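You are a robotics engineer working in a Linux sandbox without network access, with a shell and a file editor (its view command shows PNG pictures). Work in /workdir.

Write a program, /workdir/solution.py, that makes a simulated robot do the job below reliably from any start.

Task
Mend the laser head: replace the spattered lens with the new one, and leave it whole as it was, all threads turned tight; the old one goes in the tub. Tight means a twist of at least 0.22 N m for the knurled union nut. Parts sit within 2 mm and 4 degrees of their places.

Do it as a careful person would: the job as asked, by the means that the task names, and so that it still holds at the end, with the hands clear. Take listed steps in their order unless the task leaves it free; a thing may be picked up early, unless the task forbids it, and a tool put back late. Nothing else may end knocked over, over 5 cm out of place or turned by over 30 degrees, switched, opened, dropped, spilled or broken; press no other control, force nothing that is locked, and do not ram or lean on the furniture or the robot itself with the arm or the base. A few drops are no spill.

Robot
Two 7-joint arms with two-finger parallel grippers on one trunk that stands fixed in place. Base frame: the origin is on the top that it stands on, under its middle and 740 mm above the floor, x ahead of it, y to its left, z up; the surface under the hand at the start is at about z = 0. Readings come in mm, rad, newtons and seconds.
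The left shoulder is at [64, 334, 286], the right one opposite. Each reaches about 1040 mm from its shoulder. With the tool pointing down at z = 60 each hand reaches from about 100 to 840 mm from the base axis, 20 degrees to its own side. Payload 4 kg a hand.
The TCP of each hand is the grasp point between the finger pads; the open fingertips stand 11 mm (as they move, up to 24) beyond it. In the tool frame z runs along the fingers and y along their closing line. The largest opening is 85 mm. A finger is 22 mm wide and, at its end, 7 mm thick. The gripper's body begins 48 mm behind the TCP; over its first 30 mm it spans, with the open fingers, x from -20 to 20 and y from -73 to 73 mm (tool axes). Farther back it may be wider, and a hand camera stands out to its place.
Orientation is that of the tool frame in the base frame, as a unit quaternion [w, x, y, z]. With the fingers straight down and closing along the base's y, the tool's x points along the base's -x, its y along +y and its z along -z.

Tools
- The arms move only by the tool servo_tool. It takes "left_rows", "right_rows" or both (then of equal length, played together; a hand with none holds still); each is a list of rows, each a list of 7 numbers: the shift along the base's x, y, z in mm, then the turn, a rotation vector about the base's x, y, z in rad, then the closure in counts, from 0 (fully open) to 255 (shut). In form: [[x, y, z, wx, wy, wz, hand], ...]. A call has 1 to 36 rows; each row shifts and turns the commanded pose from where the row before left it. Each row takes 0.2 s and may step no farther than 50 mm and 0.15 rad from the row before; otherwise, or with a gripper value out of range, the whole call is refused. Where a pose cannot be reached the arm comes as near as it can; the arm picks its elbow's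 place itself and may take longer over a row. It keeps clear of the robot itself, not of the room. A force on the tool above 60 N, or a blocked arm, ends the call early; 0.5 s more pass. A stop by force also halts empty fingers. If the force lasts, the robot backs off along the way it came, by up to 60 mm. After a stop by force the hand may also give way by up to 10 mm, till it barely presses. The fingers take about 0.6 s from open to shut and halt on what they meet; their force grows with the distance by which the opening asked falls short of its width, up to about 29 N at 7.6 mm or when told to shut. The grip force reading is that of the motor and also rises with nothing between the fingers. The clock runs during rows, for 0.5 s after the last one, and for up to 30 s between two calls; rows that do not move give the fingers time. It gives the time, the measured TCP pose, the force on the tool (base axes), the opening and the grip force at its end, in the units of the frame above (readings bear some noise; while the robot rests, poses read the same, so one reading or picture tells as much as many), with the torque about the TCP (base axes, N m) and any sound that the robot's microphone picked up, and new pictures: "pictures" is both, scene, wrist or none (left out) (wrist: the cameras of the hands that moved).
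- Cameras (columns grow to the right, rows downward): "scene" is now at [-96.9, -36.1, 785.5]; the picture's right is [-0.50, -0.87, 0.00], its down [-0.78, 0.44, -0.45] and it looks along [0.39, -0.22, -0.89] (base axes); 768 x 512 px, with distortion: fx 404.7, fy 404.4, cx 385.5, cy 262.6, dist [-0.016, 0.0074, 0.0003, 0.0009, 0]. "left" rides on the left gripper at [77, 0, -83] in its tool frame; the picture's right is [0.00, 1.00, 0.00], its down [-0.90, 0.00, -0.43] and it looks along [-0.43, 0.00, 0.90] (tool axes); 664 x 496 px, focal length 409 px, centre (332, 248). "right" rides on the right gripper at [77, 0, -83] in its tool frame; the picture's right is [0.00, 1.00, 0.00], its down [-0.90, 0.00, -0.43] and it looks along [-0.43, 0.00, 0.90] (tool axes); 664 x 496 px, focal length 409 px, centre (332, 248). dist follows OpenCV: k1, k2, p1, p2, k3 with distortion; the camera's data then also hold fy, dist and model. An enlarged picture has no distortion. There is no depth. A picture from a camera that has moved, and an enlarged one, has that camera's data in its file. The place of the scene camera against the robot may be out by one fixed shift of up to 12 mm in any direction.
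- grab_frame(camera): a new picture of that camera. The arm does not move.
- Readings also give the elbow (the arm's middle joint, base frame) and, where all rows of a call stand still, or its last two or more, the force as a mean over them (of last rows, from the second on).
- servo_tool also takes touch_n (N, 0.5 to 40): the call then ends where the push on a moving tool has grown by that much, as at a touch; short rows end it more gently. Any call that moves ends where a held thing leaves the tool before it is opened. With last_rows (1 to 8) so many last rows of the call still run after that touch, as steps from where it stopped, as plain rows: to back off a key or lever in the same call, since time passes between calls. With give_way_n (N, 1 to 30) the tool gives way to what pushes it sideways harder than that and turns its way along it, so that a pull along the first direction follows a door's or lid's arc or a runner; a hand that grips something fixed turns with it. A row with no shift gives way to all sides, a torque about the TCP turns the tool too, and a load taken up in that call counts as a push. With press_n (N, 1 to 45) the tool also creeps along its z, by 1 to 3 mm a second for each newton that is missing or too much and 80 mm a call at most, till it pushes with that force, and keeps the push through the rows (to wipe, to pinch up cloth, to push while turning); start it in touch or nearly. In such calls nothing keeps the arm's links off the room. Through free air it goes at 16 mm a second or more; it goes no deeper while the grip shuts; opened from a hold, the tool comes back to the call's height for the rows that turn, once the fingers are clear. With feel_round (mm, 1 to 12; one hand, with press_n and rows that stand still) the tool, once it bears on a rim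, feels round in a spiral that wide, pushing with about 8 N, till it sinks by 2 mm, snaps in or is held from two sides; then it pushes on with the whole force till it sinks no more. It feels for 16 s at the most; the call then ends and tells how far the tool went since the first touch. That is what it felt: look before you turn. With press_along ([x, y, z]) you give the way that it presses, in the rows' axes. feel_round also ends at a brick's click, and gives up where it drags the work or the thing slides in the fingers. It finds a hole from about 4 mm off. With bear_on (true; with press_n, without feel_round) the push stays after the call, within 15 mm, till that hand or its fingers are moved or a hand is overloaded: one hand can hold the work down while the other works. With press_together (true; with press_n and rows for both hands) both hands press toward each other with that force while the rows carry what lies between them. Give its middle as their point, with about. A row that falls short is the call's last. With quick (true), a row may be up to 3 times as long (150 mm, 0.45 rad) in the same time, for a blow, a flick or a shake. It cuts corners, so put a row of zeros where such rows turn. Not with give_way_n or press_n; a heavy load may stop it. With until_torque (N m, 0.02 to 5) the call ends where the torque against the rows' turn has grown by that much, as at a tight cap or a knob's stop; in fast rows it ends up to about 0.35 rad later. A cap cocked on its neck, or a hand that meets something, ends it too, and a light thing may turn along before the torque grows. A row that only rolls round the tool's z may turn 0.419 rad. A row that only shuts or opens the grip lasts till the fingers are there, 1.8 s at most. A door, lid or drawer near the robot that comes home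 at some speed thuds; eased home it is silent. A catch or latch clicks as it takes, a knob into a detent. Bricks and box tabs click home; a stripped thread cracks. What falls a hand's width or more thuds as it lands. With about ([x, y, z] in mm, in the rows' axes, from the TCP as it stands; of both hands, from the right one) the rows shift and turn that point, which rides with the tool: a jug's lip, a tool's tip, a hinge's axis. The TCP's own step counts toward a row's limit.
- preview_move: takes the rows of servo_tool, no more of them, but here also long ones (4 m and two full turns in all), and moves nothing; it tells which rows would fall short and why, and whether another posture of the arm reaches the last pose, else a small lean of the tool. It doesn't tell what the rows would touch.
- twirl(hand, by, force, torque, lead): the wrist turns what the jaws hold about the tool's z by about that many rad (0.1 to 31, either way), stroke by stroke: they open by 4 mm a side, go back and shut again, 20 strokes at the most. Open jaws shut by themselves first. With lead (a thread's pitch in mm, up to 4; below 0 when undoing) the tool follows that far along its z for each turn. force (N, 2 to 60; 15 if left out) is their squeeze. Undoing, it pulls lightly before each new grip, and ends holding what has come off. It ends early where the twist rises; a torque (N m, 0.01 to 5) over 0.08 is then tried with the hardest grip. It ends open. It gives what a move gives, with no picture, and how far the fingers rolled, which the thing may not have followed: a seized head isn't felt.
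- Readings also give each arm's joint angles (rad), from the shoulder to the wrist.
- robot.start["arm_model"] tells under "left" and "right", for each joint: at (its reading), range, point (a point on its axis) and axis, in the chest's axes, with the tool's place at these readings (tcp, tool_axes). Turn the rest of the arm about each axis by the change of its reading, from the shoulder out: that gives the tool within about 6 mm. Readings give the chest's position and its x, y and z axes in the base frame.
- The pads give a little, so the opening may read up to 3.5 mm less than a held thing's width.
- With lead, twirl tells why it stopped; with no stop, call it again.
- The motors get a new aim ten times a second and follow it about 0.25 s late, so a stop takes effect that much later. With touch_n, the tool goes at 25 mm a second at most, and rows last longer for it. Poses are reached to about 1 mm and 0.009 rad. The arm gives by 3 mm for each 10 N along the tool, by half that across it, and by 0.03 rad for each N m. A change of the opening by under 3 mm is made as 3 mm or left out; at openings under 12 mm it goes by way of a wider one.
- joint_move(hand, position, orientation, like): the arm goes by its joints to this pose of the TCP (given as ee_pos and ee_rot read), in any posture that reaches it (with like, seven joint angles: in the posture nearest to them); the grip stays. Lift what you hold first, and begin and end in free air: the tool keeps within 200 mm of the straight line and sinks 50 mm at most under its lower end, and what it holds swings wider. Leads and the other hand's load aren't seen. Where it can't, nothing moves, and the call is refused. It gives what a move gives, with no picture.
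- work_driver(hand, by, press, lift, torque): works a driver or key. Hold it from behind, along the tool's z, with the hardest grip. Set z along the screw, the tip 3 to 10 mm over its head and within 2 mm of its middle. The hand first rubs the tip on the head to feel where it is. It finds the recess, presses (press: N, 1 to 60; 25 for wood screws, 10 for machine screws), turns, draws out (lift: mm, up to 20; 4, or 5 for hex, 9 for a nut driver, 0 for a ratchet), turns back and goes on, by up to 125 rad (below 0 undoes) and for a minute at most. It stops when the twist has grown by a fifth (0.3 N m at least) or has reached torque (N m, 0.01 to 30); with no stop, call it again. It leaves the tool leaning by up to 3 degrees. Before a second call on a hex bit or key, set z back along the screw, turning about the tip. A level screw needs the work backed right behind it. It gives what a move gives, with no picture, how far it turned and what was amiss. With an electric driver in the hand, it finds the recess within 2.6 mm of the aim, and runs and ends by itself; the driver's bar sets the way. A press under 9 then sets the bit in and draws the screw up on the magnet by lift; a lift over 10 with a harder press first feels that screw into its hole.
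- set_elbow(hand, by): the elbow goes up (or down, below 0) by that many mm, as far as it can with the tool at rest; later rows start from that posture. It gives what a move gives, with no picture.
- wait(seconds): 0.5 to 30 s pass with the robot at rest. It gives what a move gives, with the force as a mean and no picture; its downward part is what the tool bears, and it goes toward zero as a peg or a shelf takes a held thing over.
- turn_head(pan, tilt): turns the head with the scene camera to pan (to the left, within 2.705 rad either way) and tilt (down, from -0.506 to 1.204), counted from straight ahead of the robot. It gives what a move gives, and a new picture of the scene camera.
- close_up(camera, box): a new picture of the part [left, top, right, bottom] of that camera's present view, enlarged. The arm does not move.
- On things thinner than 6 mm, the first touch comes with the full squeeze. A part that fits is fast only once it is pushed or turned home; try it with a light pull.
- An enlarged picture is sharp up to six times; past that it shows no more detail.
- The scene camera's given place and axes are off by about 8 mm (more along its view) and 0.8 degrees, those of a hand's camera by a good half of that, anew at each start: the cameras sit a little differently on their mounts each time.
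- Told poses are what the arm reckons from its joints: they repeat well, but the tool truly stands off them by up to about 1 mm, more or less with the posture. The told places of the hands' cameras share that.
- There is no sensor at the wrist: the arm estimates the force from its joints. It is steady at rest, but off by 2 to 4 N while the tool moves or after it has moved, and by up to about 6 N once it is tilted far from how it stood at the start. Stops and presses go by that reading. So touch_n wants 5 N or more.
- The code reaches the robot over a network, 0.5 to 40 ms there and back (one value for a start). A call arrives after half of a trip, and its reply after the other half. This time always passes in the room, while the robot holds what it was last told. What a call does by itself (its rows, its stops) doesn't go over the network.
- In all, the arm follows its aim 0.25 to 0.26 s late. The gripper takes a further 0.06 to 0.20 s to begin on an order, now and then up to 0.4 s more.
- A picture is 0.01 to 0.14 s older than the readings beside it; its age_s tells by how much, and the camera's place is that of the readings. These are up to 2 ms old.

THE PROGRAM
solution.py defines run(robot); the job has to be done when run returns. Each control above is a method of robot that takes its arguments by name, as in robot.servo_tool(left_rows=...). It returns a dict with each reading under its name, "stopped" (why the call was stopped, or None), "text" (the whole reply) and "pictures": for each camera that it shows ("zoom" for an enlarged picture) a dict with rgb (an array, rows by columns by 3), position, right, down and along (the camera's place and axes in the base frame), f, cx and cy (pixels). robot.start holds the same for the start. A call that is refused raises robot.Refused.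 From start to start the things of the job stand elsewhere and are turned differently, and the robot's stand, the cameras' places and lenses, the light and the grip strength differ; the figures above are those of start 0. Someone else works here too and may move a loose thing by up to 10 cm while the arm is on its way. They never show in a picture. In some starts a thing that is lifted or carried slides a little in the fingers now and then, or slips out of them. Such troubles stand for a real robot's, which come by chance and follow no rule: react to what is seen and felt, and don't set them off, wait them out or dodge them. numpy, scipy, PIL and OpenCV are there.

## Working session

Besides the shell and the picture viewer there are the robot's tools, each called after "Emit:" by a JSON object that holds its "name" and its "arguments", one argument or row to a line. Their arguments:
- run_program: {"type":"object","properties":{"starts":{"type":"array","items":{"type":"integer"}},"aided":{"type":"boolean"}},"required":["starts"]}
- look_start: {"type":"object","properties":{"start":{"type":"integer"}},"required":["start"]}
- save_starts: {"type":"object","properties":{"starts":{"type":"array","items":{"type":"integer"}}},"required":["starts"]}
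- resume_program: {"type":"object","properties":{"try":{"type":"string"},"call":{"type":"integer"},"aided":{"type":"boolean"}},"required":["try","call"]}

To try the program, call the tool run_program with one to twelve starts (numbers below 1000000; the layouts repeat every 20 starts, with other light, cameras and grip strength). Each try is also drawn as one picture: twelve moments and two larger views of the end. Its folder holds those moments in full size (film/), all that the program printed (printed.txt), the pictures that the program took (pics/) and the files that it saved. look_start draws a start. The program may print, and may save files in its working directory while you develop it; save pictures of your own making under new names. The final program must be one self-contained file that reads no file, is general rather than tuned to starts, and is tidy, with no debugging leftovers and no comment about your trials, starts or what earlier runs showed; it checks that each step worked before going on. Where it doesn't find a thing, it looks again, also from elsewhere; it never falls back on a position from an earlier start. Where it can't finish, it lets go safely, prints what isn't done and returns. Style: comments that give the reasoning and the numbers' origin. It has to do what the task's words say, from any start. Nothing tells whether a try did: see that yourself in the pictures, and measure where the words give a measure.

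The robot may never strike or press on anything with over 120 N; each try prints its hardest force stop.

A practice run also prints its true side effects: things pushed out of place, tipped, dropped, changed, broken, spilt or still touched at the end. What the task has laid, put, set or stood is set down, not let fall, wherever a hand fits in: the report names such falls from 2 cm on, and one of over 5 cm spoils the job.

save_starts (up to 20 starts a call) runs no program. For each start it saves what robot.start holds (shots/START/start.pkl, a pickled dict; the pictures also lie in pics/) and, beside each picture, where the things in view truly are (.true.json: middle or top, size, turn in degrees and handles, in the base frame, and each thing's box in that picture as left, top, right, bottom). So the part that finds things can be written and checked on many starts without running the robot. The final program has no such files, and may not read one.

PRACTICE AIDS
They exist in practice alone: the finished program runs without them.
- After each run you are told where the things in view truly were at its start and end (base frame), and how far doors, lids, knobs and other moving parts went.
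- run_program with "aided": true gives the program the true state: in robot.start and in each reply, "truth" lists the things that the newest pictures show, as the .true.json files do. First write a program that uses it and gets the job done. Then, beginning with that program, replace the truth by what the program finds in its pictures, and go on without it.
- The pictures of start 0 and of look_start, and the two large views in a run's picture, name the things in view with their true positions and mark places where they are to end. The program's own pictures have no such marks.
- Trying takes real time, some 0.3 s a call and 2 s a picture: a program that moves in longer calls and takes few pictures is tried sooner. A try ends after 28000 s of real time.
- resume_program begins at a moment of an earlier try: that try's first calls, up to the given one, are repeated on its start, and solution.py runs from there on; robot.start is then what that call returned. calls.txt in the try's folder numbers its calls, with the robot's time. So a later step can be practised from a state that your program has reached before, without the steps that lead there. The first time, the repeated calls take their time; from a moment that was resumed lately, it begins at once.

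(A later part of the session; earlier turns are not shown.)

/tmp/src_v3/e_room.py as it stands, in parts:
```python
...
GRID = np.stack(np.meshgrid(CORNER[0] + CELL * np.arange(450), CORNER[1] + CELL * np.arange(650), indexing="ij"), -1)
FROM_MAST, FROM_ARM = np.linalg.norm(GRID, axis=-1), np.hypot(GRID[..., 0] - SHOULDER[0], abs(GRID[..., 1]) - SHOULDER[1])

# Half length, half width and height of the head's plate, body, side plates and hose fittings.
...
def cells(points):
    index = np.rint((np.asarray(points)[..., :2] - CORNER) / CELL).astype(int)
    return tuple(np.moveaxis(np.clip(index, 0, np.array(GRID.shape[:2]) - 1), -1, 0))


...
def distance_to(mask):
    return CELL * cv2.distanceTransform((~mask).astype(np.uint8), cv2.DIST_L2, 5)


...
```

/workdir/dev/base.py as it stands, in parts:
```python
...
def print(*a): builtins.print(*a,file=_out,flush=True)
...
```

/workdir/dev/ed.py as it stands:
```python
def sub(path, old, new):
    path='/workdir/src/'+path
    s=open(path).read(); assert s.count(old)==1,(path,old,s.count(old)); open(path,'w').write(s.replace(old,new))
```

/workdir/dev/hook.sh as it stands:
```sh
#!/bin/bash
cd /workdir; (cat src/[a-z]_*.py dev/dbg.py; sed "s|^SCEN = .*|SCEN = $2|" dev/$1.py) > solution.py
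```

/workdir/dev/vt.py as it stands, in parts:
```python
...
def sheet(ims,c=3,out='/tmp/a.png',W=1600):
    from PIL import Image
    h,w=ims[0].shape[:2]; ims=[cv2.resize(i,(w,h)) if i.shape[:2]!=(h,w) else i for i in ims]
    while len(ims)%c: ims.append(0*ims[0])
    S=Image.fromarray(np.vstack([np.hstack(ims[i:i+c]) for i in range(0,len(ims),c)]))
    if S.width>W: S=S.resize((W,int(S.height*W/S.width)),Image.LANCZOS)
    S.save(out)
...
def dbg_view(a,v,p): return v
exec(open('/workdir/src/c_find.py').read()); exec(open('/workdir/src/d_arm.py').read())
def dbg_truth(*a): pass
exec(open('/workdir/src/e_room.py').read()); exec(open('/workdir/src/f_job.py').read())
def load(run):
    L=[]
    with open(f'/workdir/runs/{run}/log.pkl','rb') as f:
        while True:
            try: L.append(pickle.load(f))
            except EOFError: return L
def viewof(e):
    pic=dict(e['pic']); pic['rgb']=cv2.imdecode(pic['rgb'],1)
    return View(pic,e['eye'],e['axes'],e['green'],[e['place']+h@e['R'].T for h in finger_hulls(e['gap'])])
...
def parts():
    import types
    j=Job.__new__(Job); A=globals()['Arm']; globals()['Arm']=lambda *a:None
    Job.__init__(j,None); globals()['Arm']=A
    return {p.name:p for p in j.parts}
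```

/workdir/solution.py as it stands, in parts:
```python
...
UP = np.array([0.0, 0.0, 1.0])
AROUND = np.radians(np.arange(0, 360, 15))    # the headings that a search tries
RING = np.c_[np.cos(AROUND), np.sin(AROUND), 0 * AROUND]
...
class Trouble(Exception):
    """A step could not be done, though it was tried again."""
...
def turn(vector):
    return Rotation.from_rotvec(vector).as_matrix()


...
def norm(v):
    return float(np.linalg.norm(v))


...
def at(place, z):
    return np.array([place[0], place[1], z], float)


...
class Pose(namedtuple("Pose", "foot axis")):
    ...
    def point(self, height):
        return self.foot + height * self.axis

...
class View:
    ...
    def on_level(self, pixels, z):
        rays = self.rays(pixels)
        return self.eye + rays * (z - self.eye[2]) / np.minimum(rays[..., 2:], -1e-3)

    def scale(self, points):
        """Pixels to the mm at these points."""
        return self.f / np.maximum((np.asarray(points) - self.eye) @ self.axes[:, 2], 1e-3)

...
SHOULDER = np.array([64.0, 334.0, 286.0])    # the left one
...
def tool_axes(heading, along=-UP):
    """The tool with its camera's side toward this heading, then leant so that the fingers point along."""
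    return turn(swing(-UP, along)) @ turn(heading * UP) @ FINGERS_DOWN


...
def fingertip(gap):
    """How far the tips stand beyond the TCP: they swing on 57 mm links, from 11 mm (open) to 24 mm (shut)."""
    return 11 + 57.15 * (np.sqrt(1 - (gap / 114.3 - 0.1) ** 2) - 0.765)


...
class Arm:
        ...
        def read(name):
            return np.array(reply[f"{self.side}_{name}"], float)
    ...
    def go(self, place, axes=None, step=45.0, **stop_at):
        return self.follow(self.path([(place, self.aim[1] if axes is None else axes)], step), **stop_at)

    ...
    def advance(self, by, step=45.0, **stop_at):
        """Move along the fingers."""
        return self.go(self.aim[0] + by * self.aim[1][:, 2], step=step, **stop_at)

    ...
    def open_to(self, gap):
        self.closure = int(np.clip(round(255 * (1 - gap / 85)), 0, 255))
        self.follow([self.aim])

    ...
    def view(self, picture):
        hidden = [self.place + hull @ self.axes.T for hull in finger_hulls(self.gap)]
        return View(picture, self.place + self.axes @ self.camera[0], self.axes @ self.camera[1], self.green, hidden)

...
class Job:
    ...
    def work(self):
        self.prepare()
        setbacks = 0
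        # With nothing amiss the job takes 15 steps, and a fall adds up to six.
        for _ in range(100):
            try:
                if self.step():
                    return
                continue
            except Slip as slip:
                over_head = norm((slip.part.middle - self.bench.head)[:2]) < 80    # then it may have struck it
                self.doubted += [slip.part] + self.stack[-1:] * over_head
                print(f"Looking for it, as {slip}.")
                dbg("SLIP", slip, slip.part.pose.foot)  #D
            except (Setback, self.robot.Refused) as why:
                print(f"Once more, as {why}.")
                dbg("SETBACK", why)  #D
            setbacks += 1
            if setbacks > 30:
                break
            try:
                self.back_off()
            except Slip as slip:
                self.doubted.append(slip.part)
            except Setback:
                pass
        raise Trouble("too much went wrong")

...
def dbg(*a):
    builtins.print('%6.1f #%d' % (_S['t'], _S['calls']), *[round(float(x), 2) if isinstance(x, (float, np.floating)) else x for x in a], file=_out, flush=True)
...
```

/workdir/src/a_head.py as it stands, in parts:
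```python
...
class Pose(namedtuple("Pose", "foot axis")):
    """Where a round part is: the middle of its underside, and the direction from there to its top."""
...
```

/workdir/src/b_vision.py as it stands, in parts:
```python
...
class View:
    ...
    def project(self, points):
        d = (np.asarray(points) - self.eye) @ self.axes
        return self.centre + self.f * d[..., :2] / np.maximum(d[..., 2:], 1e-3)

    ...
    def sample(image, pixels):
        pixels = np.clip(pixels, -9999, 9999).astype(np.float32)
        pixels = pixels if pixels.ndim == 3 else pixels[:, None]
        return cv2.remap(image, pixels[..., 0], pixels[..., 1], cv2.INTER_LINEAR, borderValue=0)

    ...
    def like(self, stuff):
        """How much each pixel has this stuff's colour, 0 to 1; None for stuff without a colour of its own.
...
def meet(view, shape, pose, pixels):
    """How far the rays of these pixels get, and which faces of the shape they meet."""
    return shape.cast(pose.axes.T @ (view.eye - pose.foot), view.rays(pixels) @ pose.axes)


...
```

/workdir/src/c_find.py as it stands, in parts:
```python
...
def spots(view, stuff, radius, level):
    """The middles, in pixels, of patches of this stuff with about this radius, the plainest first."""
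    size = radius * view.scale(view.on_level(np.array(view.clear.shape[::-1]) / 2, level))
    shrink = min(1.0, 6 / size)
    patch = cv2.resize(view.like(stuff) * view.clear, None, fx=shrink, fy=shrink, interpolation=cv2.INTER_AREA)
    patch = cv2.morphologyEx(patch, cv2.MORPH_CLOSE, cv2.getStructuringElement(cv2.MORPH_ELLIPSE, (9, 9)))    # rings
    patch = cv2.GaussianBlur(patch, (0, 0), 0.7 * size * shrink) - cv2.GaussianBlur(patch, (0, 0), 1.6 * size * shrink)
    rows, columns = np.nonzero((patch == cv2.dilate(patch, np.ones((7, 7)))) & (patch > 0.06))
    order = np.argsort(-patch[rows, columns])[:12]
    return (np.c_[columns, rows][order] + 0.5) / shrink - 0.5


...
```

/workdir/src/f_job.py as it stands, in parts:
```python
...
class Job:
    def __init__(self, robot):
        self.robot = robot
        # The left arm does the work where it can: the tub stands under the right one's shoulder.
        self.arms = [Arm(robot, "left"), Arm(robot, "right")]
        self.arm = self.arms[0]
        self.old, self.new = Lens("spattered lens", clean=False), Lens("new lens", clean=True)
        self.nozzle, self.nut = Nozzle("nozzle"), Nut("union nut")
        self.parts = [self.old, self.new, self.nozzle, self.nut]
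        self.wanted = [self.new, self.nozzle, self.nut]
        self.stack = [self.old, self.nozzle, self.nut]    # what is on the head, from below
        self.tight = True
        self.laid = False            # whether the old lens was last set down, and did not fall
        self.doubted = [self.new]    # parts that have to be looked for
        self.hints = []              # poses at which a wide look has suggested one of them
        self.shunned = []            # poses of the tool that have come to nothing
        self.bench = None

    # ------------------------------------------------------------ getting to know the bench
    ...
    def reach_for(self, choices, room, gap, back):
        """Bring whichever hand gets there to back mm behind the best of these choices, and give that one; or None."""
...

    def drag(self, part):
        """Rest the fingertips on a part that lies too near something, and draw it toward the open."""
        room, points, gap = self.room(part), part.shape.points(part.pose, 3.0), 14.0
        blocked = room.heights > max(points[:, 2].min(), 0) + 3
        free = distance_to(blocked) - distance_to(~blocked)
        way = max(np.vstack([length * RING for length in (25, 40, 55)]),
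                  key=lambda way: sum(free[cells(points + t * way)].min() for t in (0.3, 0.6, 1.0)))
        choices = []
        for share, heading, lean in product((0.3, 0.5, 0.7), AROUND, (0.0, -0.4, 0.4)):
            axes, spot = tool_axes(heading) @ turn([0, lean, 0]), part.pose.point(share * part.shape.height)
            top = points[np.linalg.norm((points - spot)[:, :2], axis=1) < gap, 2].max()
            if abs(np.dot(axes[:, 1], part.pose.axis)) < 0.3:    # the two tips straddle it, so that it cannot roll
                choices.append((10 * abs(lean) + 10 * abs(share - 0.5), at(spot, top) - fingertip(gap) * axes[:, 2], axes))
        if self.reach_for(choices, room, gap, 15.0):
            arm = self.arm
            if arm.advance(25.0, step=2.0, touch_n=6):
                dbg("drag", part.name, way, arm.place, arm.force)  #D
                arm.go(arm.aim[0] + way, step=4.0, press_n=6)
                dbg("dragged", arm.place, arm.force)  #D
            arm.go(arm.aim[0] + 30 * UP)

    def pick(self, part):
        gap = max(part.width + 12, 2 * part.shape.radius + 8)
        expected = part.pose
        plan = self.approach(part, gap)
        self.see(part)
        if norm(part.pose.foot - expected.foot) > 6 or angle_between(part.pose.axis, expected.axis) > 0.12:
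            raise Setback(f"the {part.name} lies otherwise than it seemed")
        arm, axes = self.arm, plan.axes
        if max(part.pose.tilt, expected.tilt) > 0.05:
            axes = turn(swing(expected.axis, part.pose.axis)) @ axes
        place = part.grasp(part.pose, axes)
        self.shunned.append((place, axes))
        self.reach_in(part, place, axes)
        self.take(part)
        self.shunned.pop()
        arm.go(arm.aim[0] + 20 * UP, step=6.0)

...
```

```bash
cd /workdir; cp -r src /tmp/src_v4; python3 - <<'EOF'
exec(open('/workdir/dev/ed.py').read())
sub('c_find.py', """    size = radius * view.scale(view.on_level(np.array(view.clear.shape[::-1]) / 2, level))
""", """    middle = view.on_level(np.array(view.clear.shape[::-1]) / 2, level)
    size = np.clip(radius * view.scale(middle), 1.5, min(view.clear.shape) / 2)
""")
s = open('/workdir/src/f_job.py').read()
a = s.index("    def drag(self, part):"); b = s.index("    def pick(self, part):")
new = '''    def drag(self, part):
        """Draw a part that lies too near something toward the open: a flat lens by its wall, the rest by their tops."""
        self.drags += 1
        if self.drags > 6:
            raise Trouble(f"the {part.name} lies where the fingers cannot get at it")
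        room, points = self.room(part), part.shape.points(part.pose, 3.0)
        blocked = room.heights > max(points[:, 2].min(), 0) + 3
        free = distance_to(blocked) - distance_to(~blocked)
        way = max(np.vstack([length * RING for length in (25, 40, 55)]),
                  key=lambda way: sum(free[cells(points + t * way)].min() for t in (0.3, 0.6, 1.0)))
        by_wall = isinstance(part, Lens) and abs(part.pose.axis[2]) > 0.8
        gap, choices = 18.0 if by_wall else 14.0, []
        for share, heading, lean in product([0.5] if by_wall else (0.3, 0.5, 0.7), AROUND, (0.0, -0.4, 0.4)):
            axes, spot = tool_axes(heading) @ turn([0, lean, 0]), part.pose.point(share * part.shape.height)
            if by_wall:    # one finger in the middle of the ring, short of the glass, and one 3.5 mm outside it
                tips = spot + 12.5 * axes[:, 1] + 4.5 * UP
            elif abs(np.dot(axes[:, 1], part.pose.axis)) < 0.3:    # the two tips straddle it, so that it cannot roll
                tips = at(spot, points[np.linalg.norm((points - spot)[:, :2], axis=1) < gap, 2].max())
            else:
                continue
            choices.append((10 * abs(lean) + 10 * abs(share - 0.5), tips - fingertip(gap) * axes[:, 2], axes))
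        if self.reach_for(choices, room, gap, 15.0):
            arm = self.arm
            touched = arm.advance(15.0 if by_wall else 25.0, step=2.0, touch_n=6)
            dbg("drag", part.name, way, arm.place, arm.force, touched)  #D
            if by_wall:
                arm.open_to(0)
                arm.go(arm.aim[0] + way + 2 * UP, step=4.0, touch_n=10)
                dbg("dragged", arm.place, arm.force, arm.gap)  #D
                arm.open_to(gap)
            elif touched:
                arm.go(arm.aim[0] + way, step=4.0, press_n=6)
                dbg("dragged", arm.place, arm.force)  #D
            arm.go(arm.aim[0] + 30 * UP)

'''
open('/workdir/src/f_job.py','w').write(s[:a]+new+s[b:])
sub('f_job.py', """        self.bench = None
""", """        self.drags = 0
        self.bench = None
""")
sub('e_room.py', """FROM_MAST, FROM_ARM = np.linalg.norm(GRID, axis=-1), np.hypot(GRID[..., 0] - SHOULDER[0], abs(GRID[..., 1]) - SHOULDER[1])
""", """FROM_MAST = np.linalg.norm(GRID, axis=-1)
FROM_ARM = np.hypot(GRID[..., 0] - SHOULDER[0], abs(GRID[..., 1]) - SHOULDER[1])
""")
EOF
grep -n "SCEN =" solution.py; grep -E "ROUND|TROUBLE" runs/027_start3/out.txt runs/026_start3/out.txt | cut -c1-200 | head -20; grep -E "tub |leaflet|calib" runs/024_start3/out.txt | head
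```

```text
1757:SCEN = ('024_start3',176,[('spattered lens',[-23,-185+28,31],0.0,0.0),('new lens',[-69,45,3],3.14,0.0),('nozzle',[-64,-30,24],-1.57,1.1)])
runs/027_start3/out.txt: 338.6 #20 ROUND dropped spattered lens at [ -23. -157.   31.] -> [ -23.29 -157.36   12.  ] 0
runs/026_start3/out.txt: 333.9 #14 ROUND got new lens 333.9
runs/026_start3/out.txt: 341.4 #22 ROUND dropped new lens at [ -3.31  45.33 125.  ] -> [ 576.16 1669.06 -722.  ] 90
runs/026_start3/out.txt: 611.2 #196 TROUBLE the new lens was not found
  22.6 #9 pic 1 calibrate
  26.3 #12 pic 2 calibrate
  30.0 #15 pic 3 calibrate
  33.7 #18 pic 4 calibrate
  35.4 #21 pic 5 calibrate
  39.1 #24 pic 6 calibrate
  42.8 #27 pic 7 calibrate
  46.4 #30 pic 8 calibrate
  46.4 #30 calib left [-3.29  2.88  1.6 ] [-1.04  1.56 -0.08] [275.29 100.36   0.  ] 0.27 0.78
  46.4 #30 leaflet 174 120 4.0
```

```bash
cd /workdir; dev/hook.sh x8 "('024_start3',176,[('spattered lens',[-23,-185+28,31],0.0,0.0),('new lens',[-69,45,3],3.14,0.0),('nozzle',[-64,-30,24],-1.57,1.1)])"; sed -i 's/if setbacks > 30:/if setbacks > 7:/' solution.py; python3 -c "import ast;ast.parse(open('solution.py').read())"
```

```text
(no output)
```

Emit:
{"name": "resume_program", "arguments": {
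  "try": "024_start3",
  "call": 176,
  "aided": true
}}

```text
start 3: the program ran to its end; ended at 945 s after 390 calls; force stops 0; side effects: none; picture: runs/028_start3/film.png
truly, at the start (base frame, mm): new lens middle [198.0, 261.0, 14.0], turned -21.0 degrees; welding nozzle middle [275.0, 100.0, 150.0], turned -90.0 degrees; knurled union nut middle [275.0, 100.0, 114.0], turned -90.0 degrees; used tub top [275.0, -85.0, 4.0], turned -90.0 degrees; laser head leaflet middle [486.0, 160.0, 133.0], turned -86.0 degrees; optics pad middle [232.0, 258.0, 3.0], turned -55.0 degrees; tub middle [275.0, -85.0, 16.0], turned -90.0 degrees
truly, at the end (base frame, mm): new lens middle [198.0, 261.0, 14.0], turned -21.0 degrees; welding nozzle middle [144.0, -19.0, 42.0], turned -135.0 degrees; knurled union nut middle [135.0, 94.0, 18.0], turned -69.0 degrees; spattered lens middle [279.0, -86.0, 12.0], turned -32.0 degrees; used tub top [275.0, -85.0, 4.0], turned -90.0 degrees
Once more, as no grip had room at the spattered lens.
Once more, as the left arm did not get where it should.
Not done: the new lens is not in its place on the head; the nozzle is not in its place on the head; the union nut is not in its place on the head; the union nut is not tight; the spattered lens is not set down in the tub.
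```

```bash
cd /workdir; grep -vE " pic |judge" runs/028_start3/out.txt | cut -c1-190 | head -120
```

```text
   0.0 #2 leaflet 174 120 4.0
 316.3 #4 best left 7.21 [275.92 -84.96  32.9 ] 0.34 [-0.01  0.01 -1.  ] 90
 319.6 #8 SEE spattered lens c [275.63 -84.4   11.94] tilt 0.53 sure 0.63 ERR [ 0.6  0.6 -0.1] true tilt 0
 325.6 #13 GRIP spattered lens c [275.65 -84.88  32.52] tilt 0.83 sure 0.89 ERR [0.7 0.1 0.5] true tilt 0
 325.6 #13    in hand [ 0.59 -0.12 28.17] [0.16 0.5 ]
 338.8 #20 ROUND dropped spattered lens at [ -23. -157.   31.] -> [ -24.29 -157.36   12.  ] 0
 340.0 #22 best left 2.8 [251.89 -56.94 300.  ] 0.8 [ 0.  0. -1.] 1
 341.7 #24 ROUGH spattered lens c [251.11 -56.81  13.94] tilt 7.34 sure 0.86 ERR [0.1 0.2 1.9] true tilt 0
 343.9 #26 best left 2.8 [251.11 -56.81 130.  ] 0.8 [ 0.  0. -1.] 1
 348.2 #30 best left 2.8 [251.11 -56.81 130.  ] -0.8 [ 0.  0. -1.] 1
 355.8 #33 elbow left 92.59 [237.  185.1 639. ]
 355.8 #34 best left 4.3 [251.11 -56.81 130.  ] -2.3 [ 0.  0. -1.] 1
 362.5 #37 elbow left 166.73 [310.1 205.8 601.1]
 364.5 #38    raised [215.  177.2 646. ] [-0.21 -0.09 -0.5 ]
 364.5 #39 best left 4.3 [251.11 -56.81 130.  ] 2.3 [ 0.  0. -1.] 1
 372.1 #41 INSPECT spattered lens c [251.29 -57.12  11.46] tilt 0.88 sure 0.6 ERR [ 0.3 -0.1 -0.5] true tilt 0
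 380.1 #42 elbow left -116.24 [ 51.   90.8 632.2]
 380.1 #43 best left 7.8 [251.29 -69.62  40.3 ] 1.14 [ 0.  0. -1.] 7
 386.7 #47 drag spattered lens [ 28.28 -28.28   0.  ] [251.3 -69.9  39.9] [ 1.7 -0.4  1.2] False
 390.5 #49 MOVED spattered lens [251. -57.  12.] [279. -85.  14.] 2 hand [251.2 -69.9  39.9]
 390.5 #49 dragged [279.9 -98.   41.6] [ 0.5  0.6 -0.8] 10.1
 392.5 #51 SETBACK no grip had room at the spattered lens
 392.5 #51 elbow left -66.94 [124.   61.8 604.1]
 396.4 #54 elbow left -66.42 [115.   81.  620.8]
 396.4 #55 best left 2.8 [251.29 -57.12 300.  ] 0.8 [ 0.  0. -1.] 1
 398.6 #57 ROUGH spattered lens c [277.11 -85.54   4.13] tilt 116.98 sure 0.42 ERR [-1.9  0.5 -7.9] true tilt 0
 401.2 #59 best left 2.8 [277.11 -85.54 130.  ] 0.8 [ 0.  0. -1.] 1
 405.5 #63 best left 2.8 [277.11 -85.54 130.  ] -0.8 [ 0.  0. -1.] 1
 411.5 #67 best left 4.3 [277.11 -85.54 130.  ] -2.3 [ 0.  0. -1.] 1
 417.6 #70 elbow left 73.06 [234.  161.1 629.9]
 417.6 #71 best left 4.3 [277.11 -85.54 130.  ] 2.3 [ 0.  0. -1.] 1
 425.4 #73 INSPECT spattered lens c [279.78 -86.06  12.7 ] tilt 0.12 sure 0.32 ERR [ 0.8 -0.1  0.7] true tilt 0
 429.7 #74 elbow left -122.29 [ 63.   65.9 613. ]
 431.6 #75    raised [131.  109.9 638.1] [-0.21  0.24  0.2 ]
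 431.6 #76 best left 2.8 [251.29 -57.12 300.  ] -0.8 [ 0.  0. -1.] 1
 437.2 #78 ROUGH spattered lens c [281.33 -85.62   5.25] tilt 113.82 sure 0.45 ERR [ 2.3  0.4 -6.8] true tilt 0
 439.2 #80 best left 2.8 [281.33 -85.62 130.  ] 0.8 [ 0.  0. -1.] 1
 445.2 #84 best left 2.8 [281.33 -85.62 130.  ] -0.8 [ 0.  0. -1.] 1
 451.2 #87 elbow left 77.28 [240.1 162.9 628.2]
 451.2 #88 best left 4.3 [281.33 -85.62 130.  ] -2.3 [ 0.  0. -1.] 1
 454.5 #90 INSPECT spattered lens c [279.63 -85.91  11.76] tilt 0.12 sure 0.29 ERR [ 0.6  0.1 -0.2] true tilt 0
 457.1 #91 elbow left 145.21 [304.3 185.7 597. ]
 459.0 #92    raised [221.9 154.9 633.1] [-0.33  0.32  0.1 ]
 459.0 #93 best left 4.3 [251.29 -57.12 300.  ] -2.3 [ 0.  0. -1.] 1
 460.7 #95 ROUGH spattered lens none
 461.7 #97 best left 4.3 [251.29 -57.12 300.  ] 2.3 [ 0.  0. -1.] 1
 469.5 #99 ROUGH spattered lens none
 470.9 #101 best left 2.8 [275.29 100.36 300.  ] 0.8 [ 0.  0. -1.] 1
 473.8 #103 ROUGH spattered lens none
 475.4 #105 best left 2.8 [275.29 100.36 300.  ] -0.8 [ 0.  0. -1.] 1
 479.0 #107 ROUGH spattered lens none
 480.4 #109 best left 4.3 [275.29 100.36 300.  ] -2.3 [ 0.  0. -1.] 1
 483.7 #111 ROUGH spattered lens none
 486.2 #113 best left 4.3 [275.29 100.36 300.  ] 2.3 [ 0.  0. -1.] 1
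 493.9 #115 ROUGH spattered lens none
 504.1 #122 elbow left 180.32 [  2. 567. 629.]
 506.8 #123    raised [ 72.  429.  695.1] [-0.11 -0.22  0.43]
 506.8 #124 best left 2.8 [  3.42 755.31 300.  ] 0.8 [ 0.  0. -1.] 1
 510.0 #126 ROUGH spattered lens none
 512.0 #128 best left 2.8 [  3.42 755.31 300.  ] -0.8 [ 0.  0. -1.] 1
 515.5 #130 ROUGH spattered lens c [126.19 759.25  17.95] tilt 89.96 sure 0.0 ERR [-152.8  845.3    6. ] true tilt 0
 517.3 #131 elbow left 91.56 [-45.1 449.9 676.1]
 517.3 #132 best left 4.3 [  3.42 755.31 300.  ] -2.3 [ 0.  0. -1.] 1
 520.6 #134 ROUGH spattered lens c [102.42 784.16  18.9 ] tilt 79.62 sure 0.35 ERR [-176.6  870.2    6.9] true tilt 0
 523.1 #135 elbow left 164.1 [-121.   467.1  640. ]
 525.6 #136    raised [  5.  449.8 685.9] [0.48 0.39 0.  ]
 525.6 #137 best left 4.3 [  3.42 755.31 300.  ] 2.3 [ 0.  0. -1.] 1
 533.2 #139 ROUGH spattered lens none
 535.3 #141    preview: left hand would fall short: row 6 (row 6: the arm would meet the robot's body; short by 17.0 mm and 0.122 rad; another posture of the arm re
 535.3 #142 best left 2.8 [182.01 256.45 300.  ] 0.8 [ 0.  0. -1.] 1
 545.8 #145 ROUGH spattered lens none
 547.1 #146 elbow left -295.76 [-65.   65.1 588.1]
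 549.5 #147    raised [-128.   251.1  654. ] [ 0.1  -0.2  -0.01]
 549.5 #148 best left 2.8 [182.01 256.45 300.  ] -0.8 [ 0.  0. -1.] 1
 552.9 #150 ROUGH spattered lens none
 554.2 #151 elbow left -219.16 [-126.   196.9  640.1]
 555.7 #152    raised [-128.9  256.9  655.1] [ 0.49 -0.15 -0.1 ]
 555.7 #153 best left 4.3 [182.01 256.45 300.  ] -2.3 [ 0.  0. -1.] 1
 558.9 #155 ROUGH spattered lens none
 559.9 #156 elbow left -182.08 [-129.   241.2  652.1]
 561.1 #157    raised [-128.   269.   658.3] [-0.01  0.05 -0.1 ]
 561.1 #158 best left 4.3 [182.01 256.45 300.  ] 2.3 [ 0.  0. -1.] 1
 567.2 #159    q left [ 1.73  0.92  2.71  2.19 -0.36  1.81  0.42] [ 24.   -5.8 537.1] [182.0, 256.2, 299.8] 35 ["left hand out of reach, approached as far as the arm can: row 27 (row 27: the
 567.2 #159 SETBACK the left arm did not get where it should
 567.2 #159 elbow left -305.6 [ 24.   -5.8 537.1]
 570.6 #160    raised [-126.1  297.   662.1] [0.1 0.1 0. ]
 571.3 #161 elbow left -136.41 [-126.   295.9  662. ]
 572.3 #162    raised [-126.   295.9  662. ] [0.  0.1 0. ]
 572.3 #163 best left 2.8 [281.33 -85.62 300.  ] 0.8 [ 0.  0. -1.] 1
 576.1 #165 ROUGH spattered lens c [278.94 -86.23  13.39] tilt 9.25 sure 0.67 ERR [-0.1 -0.2  1.4] true tilt 0
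 578.1 #166 elbow left -157.13 [ 17.1  83.1 623.9]
 580.6 #167    raised [ 97.1 161.1 670.1] [0.09 0.24 0.1 ]
 580.6 #168 best left 2.8 [278.94 -86.23 130.  ] 0.8 [ 0.  0. -1.] 1
 584.7 #171 elbow left -61.05 [115.   99.9 634.1]
 584.7 #172 best left 2.8 [278.94 -86.23 130.  ] -0.8 [ 0.  0. -1.] 1
 592.2 #176 best left 4.3 [278.94 -86.23 130.  ] -2.3 [ 0.  0. -1.] 1
 598.8 #179 elbow left 69.36 [231.  160.  631.1]
 598.8 #180 best left 4.3 [278.94 -86.23 130.  ] 2.3 [ 0.  0. -1.] 1
 606.5 #182 INSPECT spattered lens c [279.53 -85.94  11.91] tilt 0.51 sure 0.39 ERR [ 0.5  0.1 -0.1] true tilt 0
 612.5 #183 elbow left -127.14 [ 60.   62.9 611.1]
 614.3 #184    raised [124.1 105.  636. ] [-0.24 -0.27  0.5 ]
 614.3 #185 best left 2.8 [281.33 -85.62 300.  ] -0.8 [ 0.  0. -1.] 1
 619.8 #187 ROUGH spattered lens c [280.5  -84.88  12.5 ] tilt 12.32 sure 0.83 ERR [1.5 1.1 0.5] true tilt 0
 621.2 #189 best left 2.8 [280.5  -84.88 130.  ] 0.8 [ 0.  0. -1.] 1
 627.2 #193 best left 2.8 [280.5  -84.88 130.  ] -0.8 [ 0.  0. -1.] 1
 632.8 #196 elbow left 70.52 [231.9 161.  630.9]
 632.8 #197 best left 4.3 [280.5  -84.88 130.  ] -2.3 [ 0.  0. -1.] 1
 636.1 #199 INSPECT spattered lens c [275.65 -85.14   4.49] tilt 27.75 sure 0.15 ERR [-3.3  0.9 -7.5] true tilt 0
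 638.4 #200 elbow left 135.66 [294.8 183.  602. ]
 640.7 #201    raised [189.  140.2 638. ] [-0.6  -0.02  0.2 ]
 640.7 #202 best left 4.3 [281.33 -85.62 300.  ] -2.3 [ 0.  0. -1.] 1
 642.4 #204 ROUGH spattered lens none
 643.7 #206 best left 4.3 [281.33 -85.62 300.  ] 2.3 [ 0.  0. -1.] 1
 651.4 #208 ROUGH spattered lens none
 653.0 #209 elbow left -94.05 [ 61.  134.  658.2]
 653.0 #210 best left 2.8 [275.29 100.36 300.  ] 0.8 [ 0.  0. -1.] 1
 655.9 #212 ROUGH spattered lens none
 658.0 #214 best left 2.8 [275.29 100.36 300.  ] -0.8 [ 0.  0. -1.] 1
 661.5 #216 ROUGH spattered lens none
 663.0 #218 best left 4.3 [275.29 100.36 300.  ] -2.3 [ 0.  0. -1.] 1
```

```bash
cd /workdir; awk '$2=="#59"||$2=="#60"||$2=="#61"||$2=="#62"||$2=="#63"||$2=="#64"||$2=="#65"||$2=="#66"||$2=="#67"||$2=="#68"||$2=="#69"||$2=="#70"||$2=="#71"||$2=="#72"||$2=="#73"' runs/028_start3/out.txt | cut -c1-180 | head -90; cat dev/sh.py dev/ev2.py; grep -vE " pic |judge" runs/028_start3/out.txt | cut -c1-190 | tail -22
```

```text
 401.2 #59 best left 2.8 [277.11 -85.54 130.  ] 0.8 [ 0.  0. -1.] 1
 403.1 #61 pic 10 close_view
 403.1 #61 judge spattered lens [275.78 -84.51   0.  ] -> [279.36 -86.05   4.22] tilt 0.14 0.71 0.41
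 403.1 #61 judge spattered lens [279.35 -80.07  12.46] -> [273.04 -81.07  -3.85] tilt 25.73 0.63 0.43
 403.1 #61 judge spattered lens [276.48 -80.84  12.46] -> [272.34 -80.39  -2.05] tilt 41.26 0.56 0.43
 403.1 #61 judge spattered lens [274.38 -82.94  12.46] -> [273.67 -83.91   6.  ] tilt 39.83 0.53 0.42
 403.1 #61 judge spattered lens [273.61 -85.81  12.46] -> [273.37 -83.99   4.93] tilt 38.99 0.55 0.43
 403.1 #61 judge spattered lens [274.38 -88.68  12.46] -> [270.48 -85.88  -3.6 ] tilt 35.62 0.64 0.45
 403.1 #61 judge spattered lens [276.48 -90.78  12.46] -> [271.27 -85.97  -4.18] tilt 25.86 0.6 0.43
 403.1 #61 judge spattered lens [279.35 -91.55  12.46] -> [275.24 -88.35  -1.2 ] tilt 30.28 0.46 0.36
 405.5 #63 best left 2.8 [277.11 -85.54 130.  ] -0.8 [ 0.  0. -1.] 1
 409.1 #65 pic 11 close_view
 409.1 #65 judge spattered lens [279.41 -81.32   0.  ] -> [280.03 -85.4    3.81] tilt 0.5 0.57 0.32
 409.1 #65 judge spattered lens [283.6  -87.15   7.53] -> [281.01 -86.45   6.17] tilt 118.98 0.63 0.42
 409.1 #65 judge spattered lens [283.6  -87.15   7.53] -> [281.35 -91.93  17.31] tilt 113.05 0.23 0.17
 409.1 #65 judge spattered lens [270.48 -85.88  -3.6 ] -> [271.03 -85.59  -3.87] tilt 27.7 0.64 0.47
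 409.1 #65 judge spattered lens [270.48 -85.88  -3.6 ] -> [274.13 -84.48  -9.86] tilt 24.93 0.24 0.17
 409.1 #65 judge spattered lens [271.27 -85.97  -4.18] -> [271.64 -85.43  -3.04] tilt 22.62 0.67 0.46
 409.1 #65 judge spattered lens [271.27 -85.97  -4.18] -> [276.07 -86.81  -2.82] tilt 18.06 0.33 0.22
 409.1 #65 judge spattered lens [280.03 -85.4    3.81] -> [279.37 -86.06   4.24] tilt 0.12 0.71 0.41
 409.1 #65 judge spattered lens [280.03 -85.4    3.81] -> [280.03 -85.4    3.83] tilt 0.5 0.57 0.32
 411.5 #67 best left 4.3 [277.11 -85.54 130.  ] -2.3 [ 0.  0. -1.] 1
 414.8 #69 pic 12 close_view
 414.8 #69 judge spattered lens [283.6  -87.15   7.53] -> [281.01 -86.45   6.17] tilt 118.98 0.63 0.42
 414.8 #69 judge spattered lens [283.6  -87.15   7.53] -> [281.35 -91.93  17.31] tilt 113.05 0.23 0.17
 414.8 #69 judge spattered lens [283.6  -87.15   7.53] -> [287.96 -90.99   2.47] tilt 133.81 0.26 0.06
 414.8 #69 judge spattered lens [270.48 -85.88  -3.6 ] -> [271.03 -85.59  -3.87] tilt 27.7 0.64 0.47
 414.8 #69 judge spattered lens [270.48 -85.88  -3.6 ] -> [274.13 -84.48  -9.86] tilt 24.93 0.24 0.17
 414.8 #69 judge spattered lens [270.48 -85.88  -3.6 ] -> [273.05 -88.18  -8.4 ] tilt 27.76 0.12 0.06
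 414.8 #69 judge spattered lens [271.27 -85.97  -4.18] -> [271.64 -85.43  -3.04] tilt 22.62 0.67 0.46
 414.8 #69 judge spattered lens [271.27 -85.97  -4.18] -> [276.07 -86.81  -2.82] tilt 18.06 0.33 0.22
 414.8 #69 judge spattered lens [271.27 -85.97  -4.18] -> [278.6  -89.71  -8.96] tilt 19.31 0.19 0.13
 414.8 #69 judge spattered lens [280.03 -85.4    3.81] -> [279.37 -86.06   4.24] tilt 0.12 0.71 0.41
 414.8 #69 judge spattered lens [280.03 -85.4    3.81] -> [280.03 -85.4    3.83] tilt 0.5 0.57 0.32
 414.8 #69 judge spattered lens [280.03 -85.4    3.81] -> [278.72 -85.48   6.02] tilt 0.83 0.28 0.2
 417.6 #70 elbow left 73.06 [234.  161.1 629.9]
 417.6 #71 best left 4.3 [277.11 -85.54 130.  ] 2.3 [ 0.  0. -1.] 1
 425.4 #73 pic 13 close_view
 425.4 #73 judge spattered lens [276.1  -92.06  12.46] -> [276.44 -93.95   7.14] tilt 41.52 0.56 0.25
 425.4 #73 judge spattered lens [283.6  -87.15   7.53] -> [281.01 -86.45   6.17] tilt 118.98 0.63 0.42
 425.4 #73 judge spattered lens [283.6  -87.15   7.53] -> [281.35 -91.93  17.31] tilt 113.05 0.23 0.17
 425.4 #73 judge spattered lens [283.6  -87.15   7.53] -> [287.96 -90.99   2.47] tilt 133.81 0.26 0.06
 425.4 #73 judge spattered lens [283.6  -87.15   7.53] -> [281.42 -92.67   4.  ] tilt 129.65 0.4 0.25
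 425.4 #73 judge spattered lens [270.48 -85.88  -3.6 ] -> [271.03 -85.59  -3.87] tilt 27.7 0.64 0.47
 425.4 #73 judge spattered lens [270.48 -85.88  -3.6 ] -> [274.13 -84.48  -9.86] tilt 24.93 0.24 0.17
 425.4 #73 judge spattered lens [270.48 -85.88  -3.6 ] -> [273.05 -88.18  -8.4 ] tilt 27.76 0.12 0.06
 425.4 #73 judge spattered lens [270.48 -85.88  -3.6 ] -> [272.08 -88.18  -1.61] tilt 32.94 0.32 0.27
 425.4 #73 judge spattered lens [271.27 -85.97  -4.18] -> [271.64 -85.43  -3.04] tilt 22.62 0.67 0.46
 425.4 #73 judge spattered lens [271.27 -85.97  -4.18] -> [276.07 -86.81  -2.82] tilt 18.06 0.33 0.22
 425.4 #73 judge spattered lens [271.27 -85.97  -4.18] -> [278.6  -89.71  -8.96] tilt 19.31 0.19 0.13
 425.4 #73 judge spattered lens [271.27 -85.97  -4.18] -> [274.44 -87.08  -0.03] tilt 25.52 0.32 0.27
 425.4 #73 judge spattered lens [280.03 -85.4    3.81] -> [279.37 -86.06   4.24] tilt 0.12 0.71 0.41
 425.4 #73 judge spattered lens [280.03 -85.4    3.81] -> [280.03 -85.4    3.83] tilt 0.5 0.57 0.32
 425.4 #73 judge spattered lens [280.03 -85.4    3.81] -> [278.72 -85.48   6.02] tilt 0.83 0.28 0.2
 425.4 #73 judge spattered lens [280.03 -85.4    3.81] -> [279.59 -86.03   3.93] tilt 0.39 0.53 0.29
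 425.4 #73 judge spattered lens [276.44 -93.95   7.14] -> [274.36 -92.06  -3.02] tilt 29.81 0.31 0.31
 425.4 #73 judge spattered lens [276.44 -93.95   7.14] -> [279.2  -87.59   2.04] tilt 42.94 0.36 0.21
 425.4 #73 judge spattered lens [276.44 -93.95   7.14] -> [279.61 -93.86   4.45] tilt 40.53 0.19 0.15
 425.4 #73 judge spattered lens [276.44 -93.95   7.14] -> [276.45 -93.95   7.09] tilt 41.44 0.55 0.25
 425.4 #73 INSPECT spattered lens c [279.78 -86.06  12.7 ] tilt 0.12 sure 0.32 ERR [ 0.8 -0.1  0.7] true tilt 0
exec(open('/workdir/dev/vt.py').read())
ims=[]; P=parts()
for a in sys.argv[1:]:
    if '_' in a: L=load(a); continue
    e=L[int(a.rstrip('p'))]; v=viewof(e)
    im=draw(v,[(P[n].shape,Pose(*p)) for n,p in e['poses'].items() if p and n!=e['load']] if a.endswith('p') else [])
    cv2.putText(im,'%s %s'%(a,e['tag']),(5,20),0,0.6,(255,255,0),2); ims.append(im)
sheet(ims,c=2 if len(ims) in(2,4) else 3 if len(ims)>1 else 1)
# offline: wide sightings vs truth
exec(open('/workdir/dev/vt.py').read())
import types,time
def mkjob(e):
    j=Job.__new__(Job); A=globals()['Arm']; globals()['Arm']=lambda *a:types.SimpleNamespace(load=None,head=e['head'])
    Job.__init__(j,None); globals()['Arm']=A
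    for p in j.parts:
        q=e['poses'][p.name]; p.pose=q and Pose(*q)
    j.doubted=[]; j.bench=types.SimpleNamespace(fixed=np.zeros(GRID.shape[:2])); return j
if __name__=='__main__':
  for a in sys.argv[2:]:
    if '_' in a: L=load(a); continue
    e=L[int(a)]; j=mkjob(e); p=[p for p in j.parts if p.name==sys.argv[1]][0]; t0=time.time()
    S=j.sightings(viewof(e),p)
    print(a,'%.1fs'%(time.time()-t0),[(round(float(f.sure),2),f.pose.point(p.shape.height/2).round().tolist(),round(np.degrees(f.pose.tilt))) for f in S[:4]])
 879.7 #352 best left 4.3 [ 395.29 -179.64  300.  ] 2.3 [ 0.  0. -1.] 1
 887.4 #354 ROUGH spattered lens none
 889.2 #355 elbow left -118.61 [145.  -11.9 517. ]
 889.2 #356 best left 2.8 [315.29 520.36 300.  ] 0.8 [ 0.  0. -1.] 1
 893.7 #358 ROUGH spattered lens none
 895.1 #360 best left 2.8 [315.29 520.36 300.  ] -0.8 [ 0.  0. -1.] 1
 898.6 #362 ROUGH spattered lens none
 900.1 #364 best left 4.3 [315.29 520.36 300.  ] -2.3 [ 0.  0. -1.] 1
 903.4 #366 ROUGH spattered lens none
 904.5 #368 best left 4.3 [315.29 520.36 300.  ] 2.3 [ 0.  0. -1.] 1
 912.2 #370 ROUGH spattered lens none
 917.4 #373 elbow right 64.41 [ 166.1 -371.   691.1]
 917.4 #374 best right 2.8 [ 315.29 -319.64  300.  ] 0.8 [ 0.  0. -1.] 1
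 921.3 #376 ROUGH spattered lens none
 922.0 #378 best right 2.8 [ 315.29 -319.64  300.  ] -0.8 [ 0.  0. -1.] 1
 925.6 #380 ROUGH spattered lens none
 927.0 #382 best right 4.3 [ 315.29 -319.64  300.  ] -2.3 [ 0.  0. -1.] 1
 930.3 #384 ROUGH spattered lens none
 931.7 #386 best right 4.3 [ 315.29 -319.64  300.  ] 2.3 [ 0.  0. -1.] 1
 939.4 #388 ROUGH spattered lens none
 939.4 #388 TROUBLE the spattered lens was not found
 945.4 #390 DONE ['the new lens is not in its place on the head', 'the nozzle is not in its place on the head', 'the union nut is not in its place on the head', 'the union nut is not tight',
```

```bash
cd /workdir; python3 dev/sh.py 028_start3 0 10 11 12 13 9; cat dev/vt.py
```

```text
import pickle,sys,numpy as np,cv2
exec(open('/workdir/src/a_head.py').read()); exec(open('/workdir/src/b_vision.py').read())
np.set_printoptions(suppress=True,precision=2,linewidth=200)
def benchcol(rgb):
    a=rgb[::4,::4].reshape(-1,3).astype(np.float32); m=(a[:,1]>a[:,0]*1.15)&(a[:,1]>a[:,2]*1.04)
    return np.median(a[m],0)
def draw(view,items,k=1):
    im=cv2.resize(np.clip(view.rgb,0,255).astype(np.uint8),None,fx=k,fy=k,interpolation=cv2.INTER_CUBIC)
    for shape,pose in items:
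        pts,t=shape.lines(pose.axes.T@(view.eye-pose.foot),1.0); w=pose.foot+pts@pose.axes.T; px=view.project(w)
        far,_=meet(view,shape,pose,px); ok=far>np.linalg.norm(w-view.eye,axis=1)-1.5
        for u in px[ok]: cv2.circle(im,tuple(np.round((u+.5)*k-.5).astype(int)),0,(255,255,0),-1)
        e=find_edges(view,shape,pose,1.0)
        for u in e.targets: cv2.circle(im,tuple(np.round((u+.5)*k-.5).astype(int)),1,(255,0,255),-1)
    return im
def sheet(ims,c=3,out='/tmp/a.png',W=1600):
    from PIL import Image
    h,w=ims[0].shape[:2]; ims=[cv2.resize(i,(w,h)) if i.shape[:2]!=(h,w) else i for i in ims]
    while len(ims)%c: ims.append(0*ims[0])
    S=Image.fromarray(np.vstack([np.hstack(ims[i:i+c]) for i in range(0,len(ims),c)]))
    if S.width>W: S=S.resize((W,int(S.height*W/S.width)),Image.LANCZOS)
    S.save(out)
def dbg(*a): 
    if VERB: print(*[np.round(x,2) if isinstance(x,(float,np.floating,np.ndarray)) else x for x in a])
VERB=False
def dbg_view(a,v,p): return v
exec(open('/workdir/src/c_find.py').read()); exec(open('/workdir/src/d_arm.py').read())
def dbg_truth(*a): pass
exec(open('/workdir/src/e_room.py').read()); exec(open('/workdir/src/f_job.py').read())
def load(run):
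    L=[]
    with open(f'/workdir/runs/{run}/log.pkl','rb') as f:
        while True:
            try: L.append(pickle.load(f))
            except EOFError: return L
def viewof(e):
    pic=dict(e['pic']); pic['rgb']=cv2.imdecode(pic['rgb'],1)
    return View(pic,e['eye'],e['axes'],e['green'],[e['place']+h@e['R'].T for h in finger_hulls(e['gap'])])
class _R: pass
def parts():
    import types
    j=Job.__new__(Job); A=globals()['Arm']; globals()['Arm']=lambda *a:None
    Job.__init__(j,None); globals()['Arm']=A
    return {p.name:p for p in j.parts}
```

View /tmp/a.png

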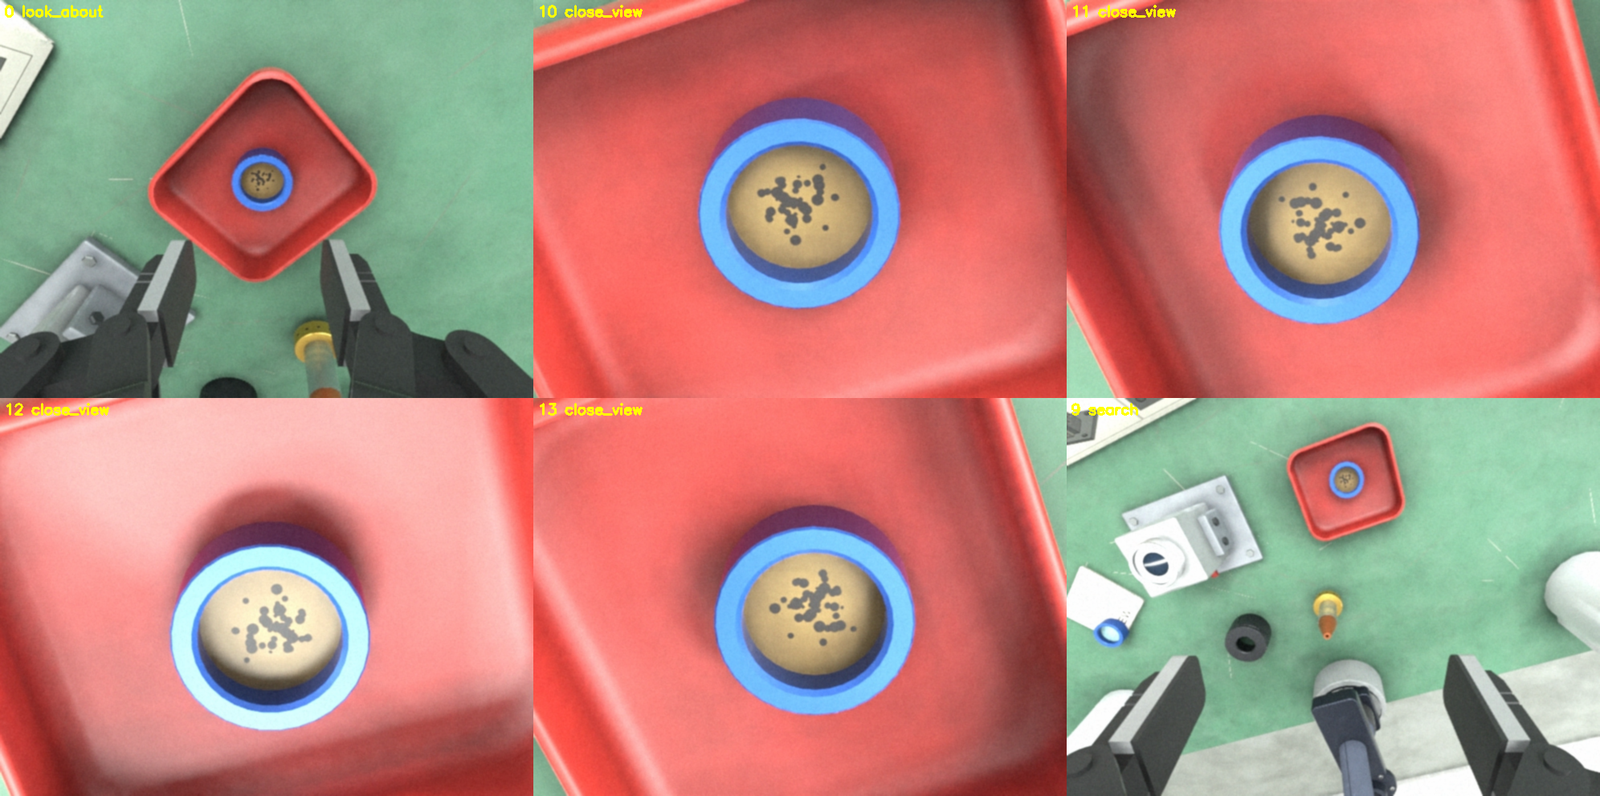

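```bash
cd /workdir; cat > /tmp/m.py <<'EOF'
exec(open('/workdir/dev/vt.py').read())
L=load('028_start3'); ims=[]
for i in (10,11,12,13):
    v=viewof(L[i]); ims.append(np.clip(v.rgb,0,255).astype(np.uint8)); ims.append((np.dstack([v.like('blue')]*3)*255).astype(np.uint8))
    P=parts()['spattered lens']; pose=Pose(np.array([279.4,-86,4.2]),UP)
    for nm,r,z in (('face',15.7,15),('out',17.95,7),('in',13.1,11)):
        w=pose.foot+r*RING+z*UP; px=v.project(w); far,_=meet(v,P.shape,pose,px); ok=far>np.linalg.norm(w-v.eye,axis=1)-1
        print(i,nm,v.bench,v.sample(v.rgb,px[ok])[::3,0].round().astype(int).tolist(), v.sample(v.like('blue'),px[ok]).mean())
sheet(ims,c=4)
EOF
python3 /tmp/m.py
```

```text
10 face [142. 197. 162.] [[108, 186, 254], [117, 195, 254], [115, 195, 254], [115, 194, 254], [111, 191, 252], [114, 192, 254], [110, 187, 254], [112, 190, 254]] 0.32956195
10 out [142. 197. 162.] [[114, 70, 117], [176, 76, 103], [122, 77, 133], [108, 73, 127]] 0.0
10 in [142. 197. 162.] [[123, 120, 151], [81, 96, 150], [71, 91, 146], [87, 95, 131], [110, 113, 147]] 0.4743238
11 face [142. 197. 162.] [[128, 209, 254], [125, 206, 254], [116, 195, 254], [115, 192, 254], [112, 189, 255], [112, 191, 253], [120, 198, 252], [129, 208, 253]] 0.15905349
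11 out [142. 197. 162.] [[145, 76, 80], [110, 53, 88], [111, 67, 113], [180, 102, 158]] 0.0
11 in [142. 197. 162.] [[72, 70, 93], [61, 75, 118], [68, 84, 134], [117, 119, 167], [89, 80, 83]] 0.565385
12 face [142. 197. 162.] [[216, 254, 254], [208, 254, 253], [202, 254, 254], [192, 254, 254], [196, 254, 255], [198, 253, 253], [211, 255, 255], [216, 254, 254]] 0.0
12 out [142. 197. 162.] [[164, 87, 138], [92, 42, 72], [100, 50, 77], [187, 90, 111]] 0.0
12 in [142. 197. 162.] [[44, 53, 91], [86, 90, 130], [100, 133, 219], [52, 59, 91], [40, 49, 83]] 0.6514826
13 face [142. 197. 162.] [[134, 214, 254], [130, 210, 254], [119, 202, 255], [110, 190, 253], [112, 191, 252], [117, 194, 254], [123, 202, 253], [137, 217, 254]] 0.13861434
13 out [142. 197. 162.] [[174, 91, 140], [117, 57, 97], [110, 55, 86], [144, 61, 83]] 0.0
13 in [142. 197. 162.] [[133, 141, 190], [79, 90, 135], [57, 65, 95], [56, 62, 87], [79, 81, 110]] 0.34394705
```

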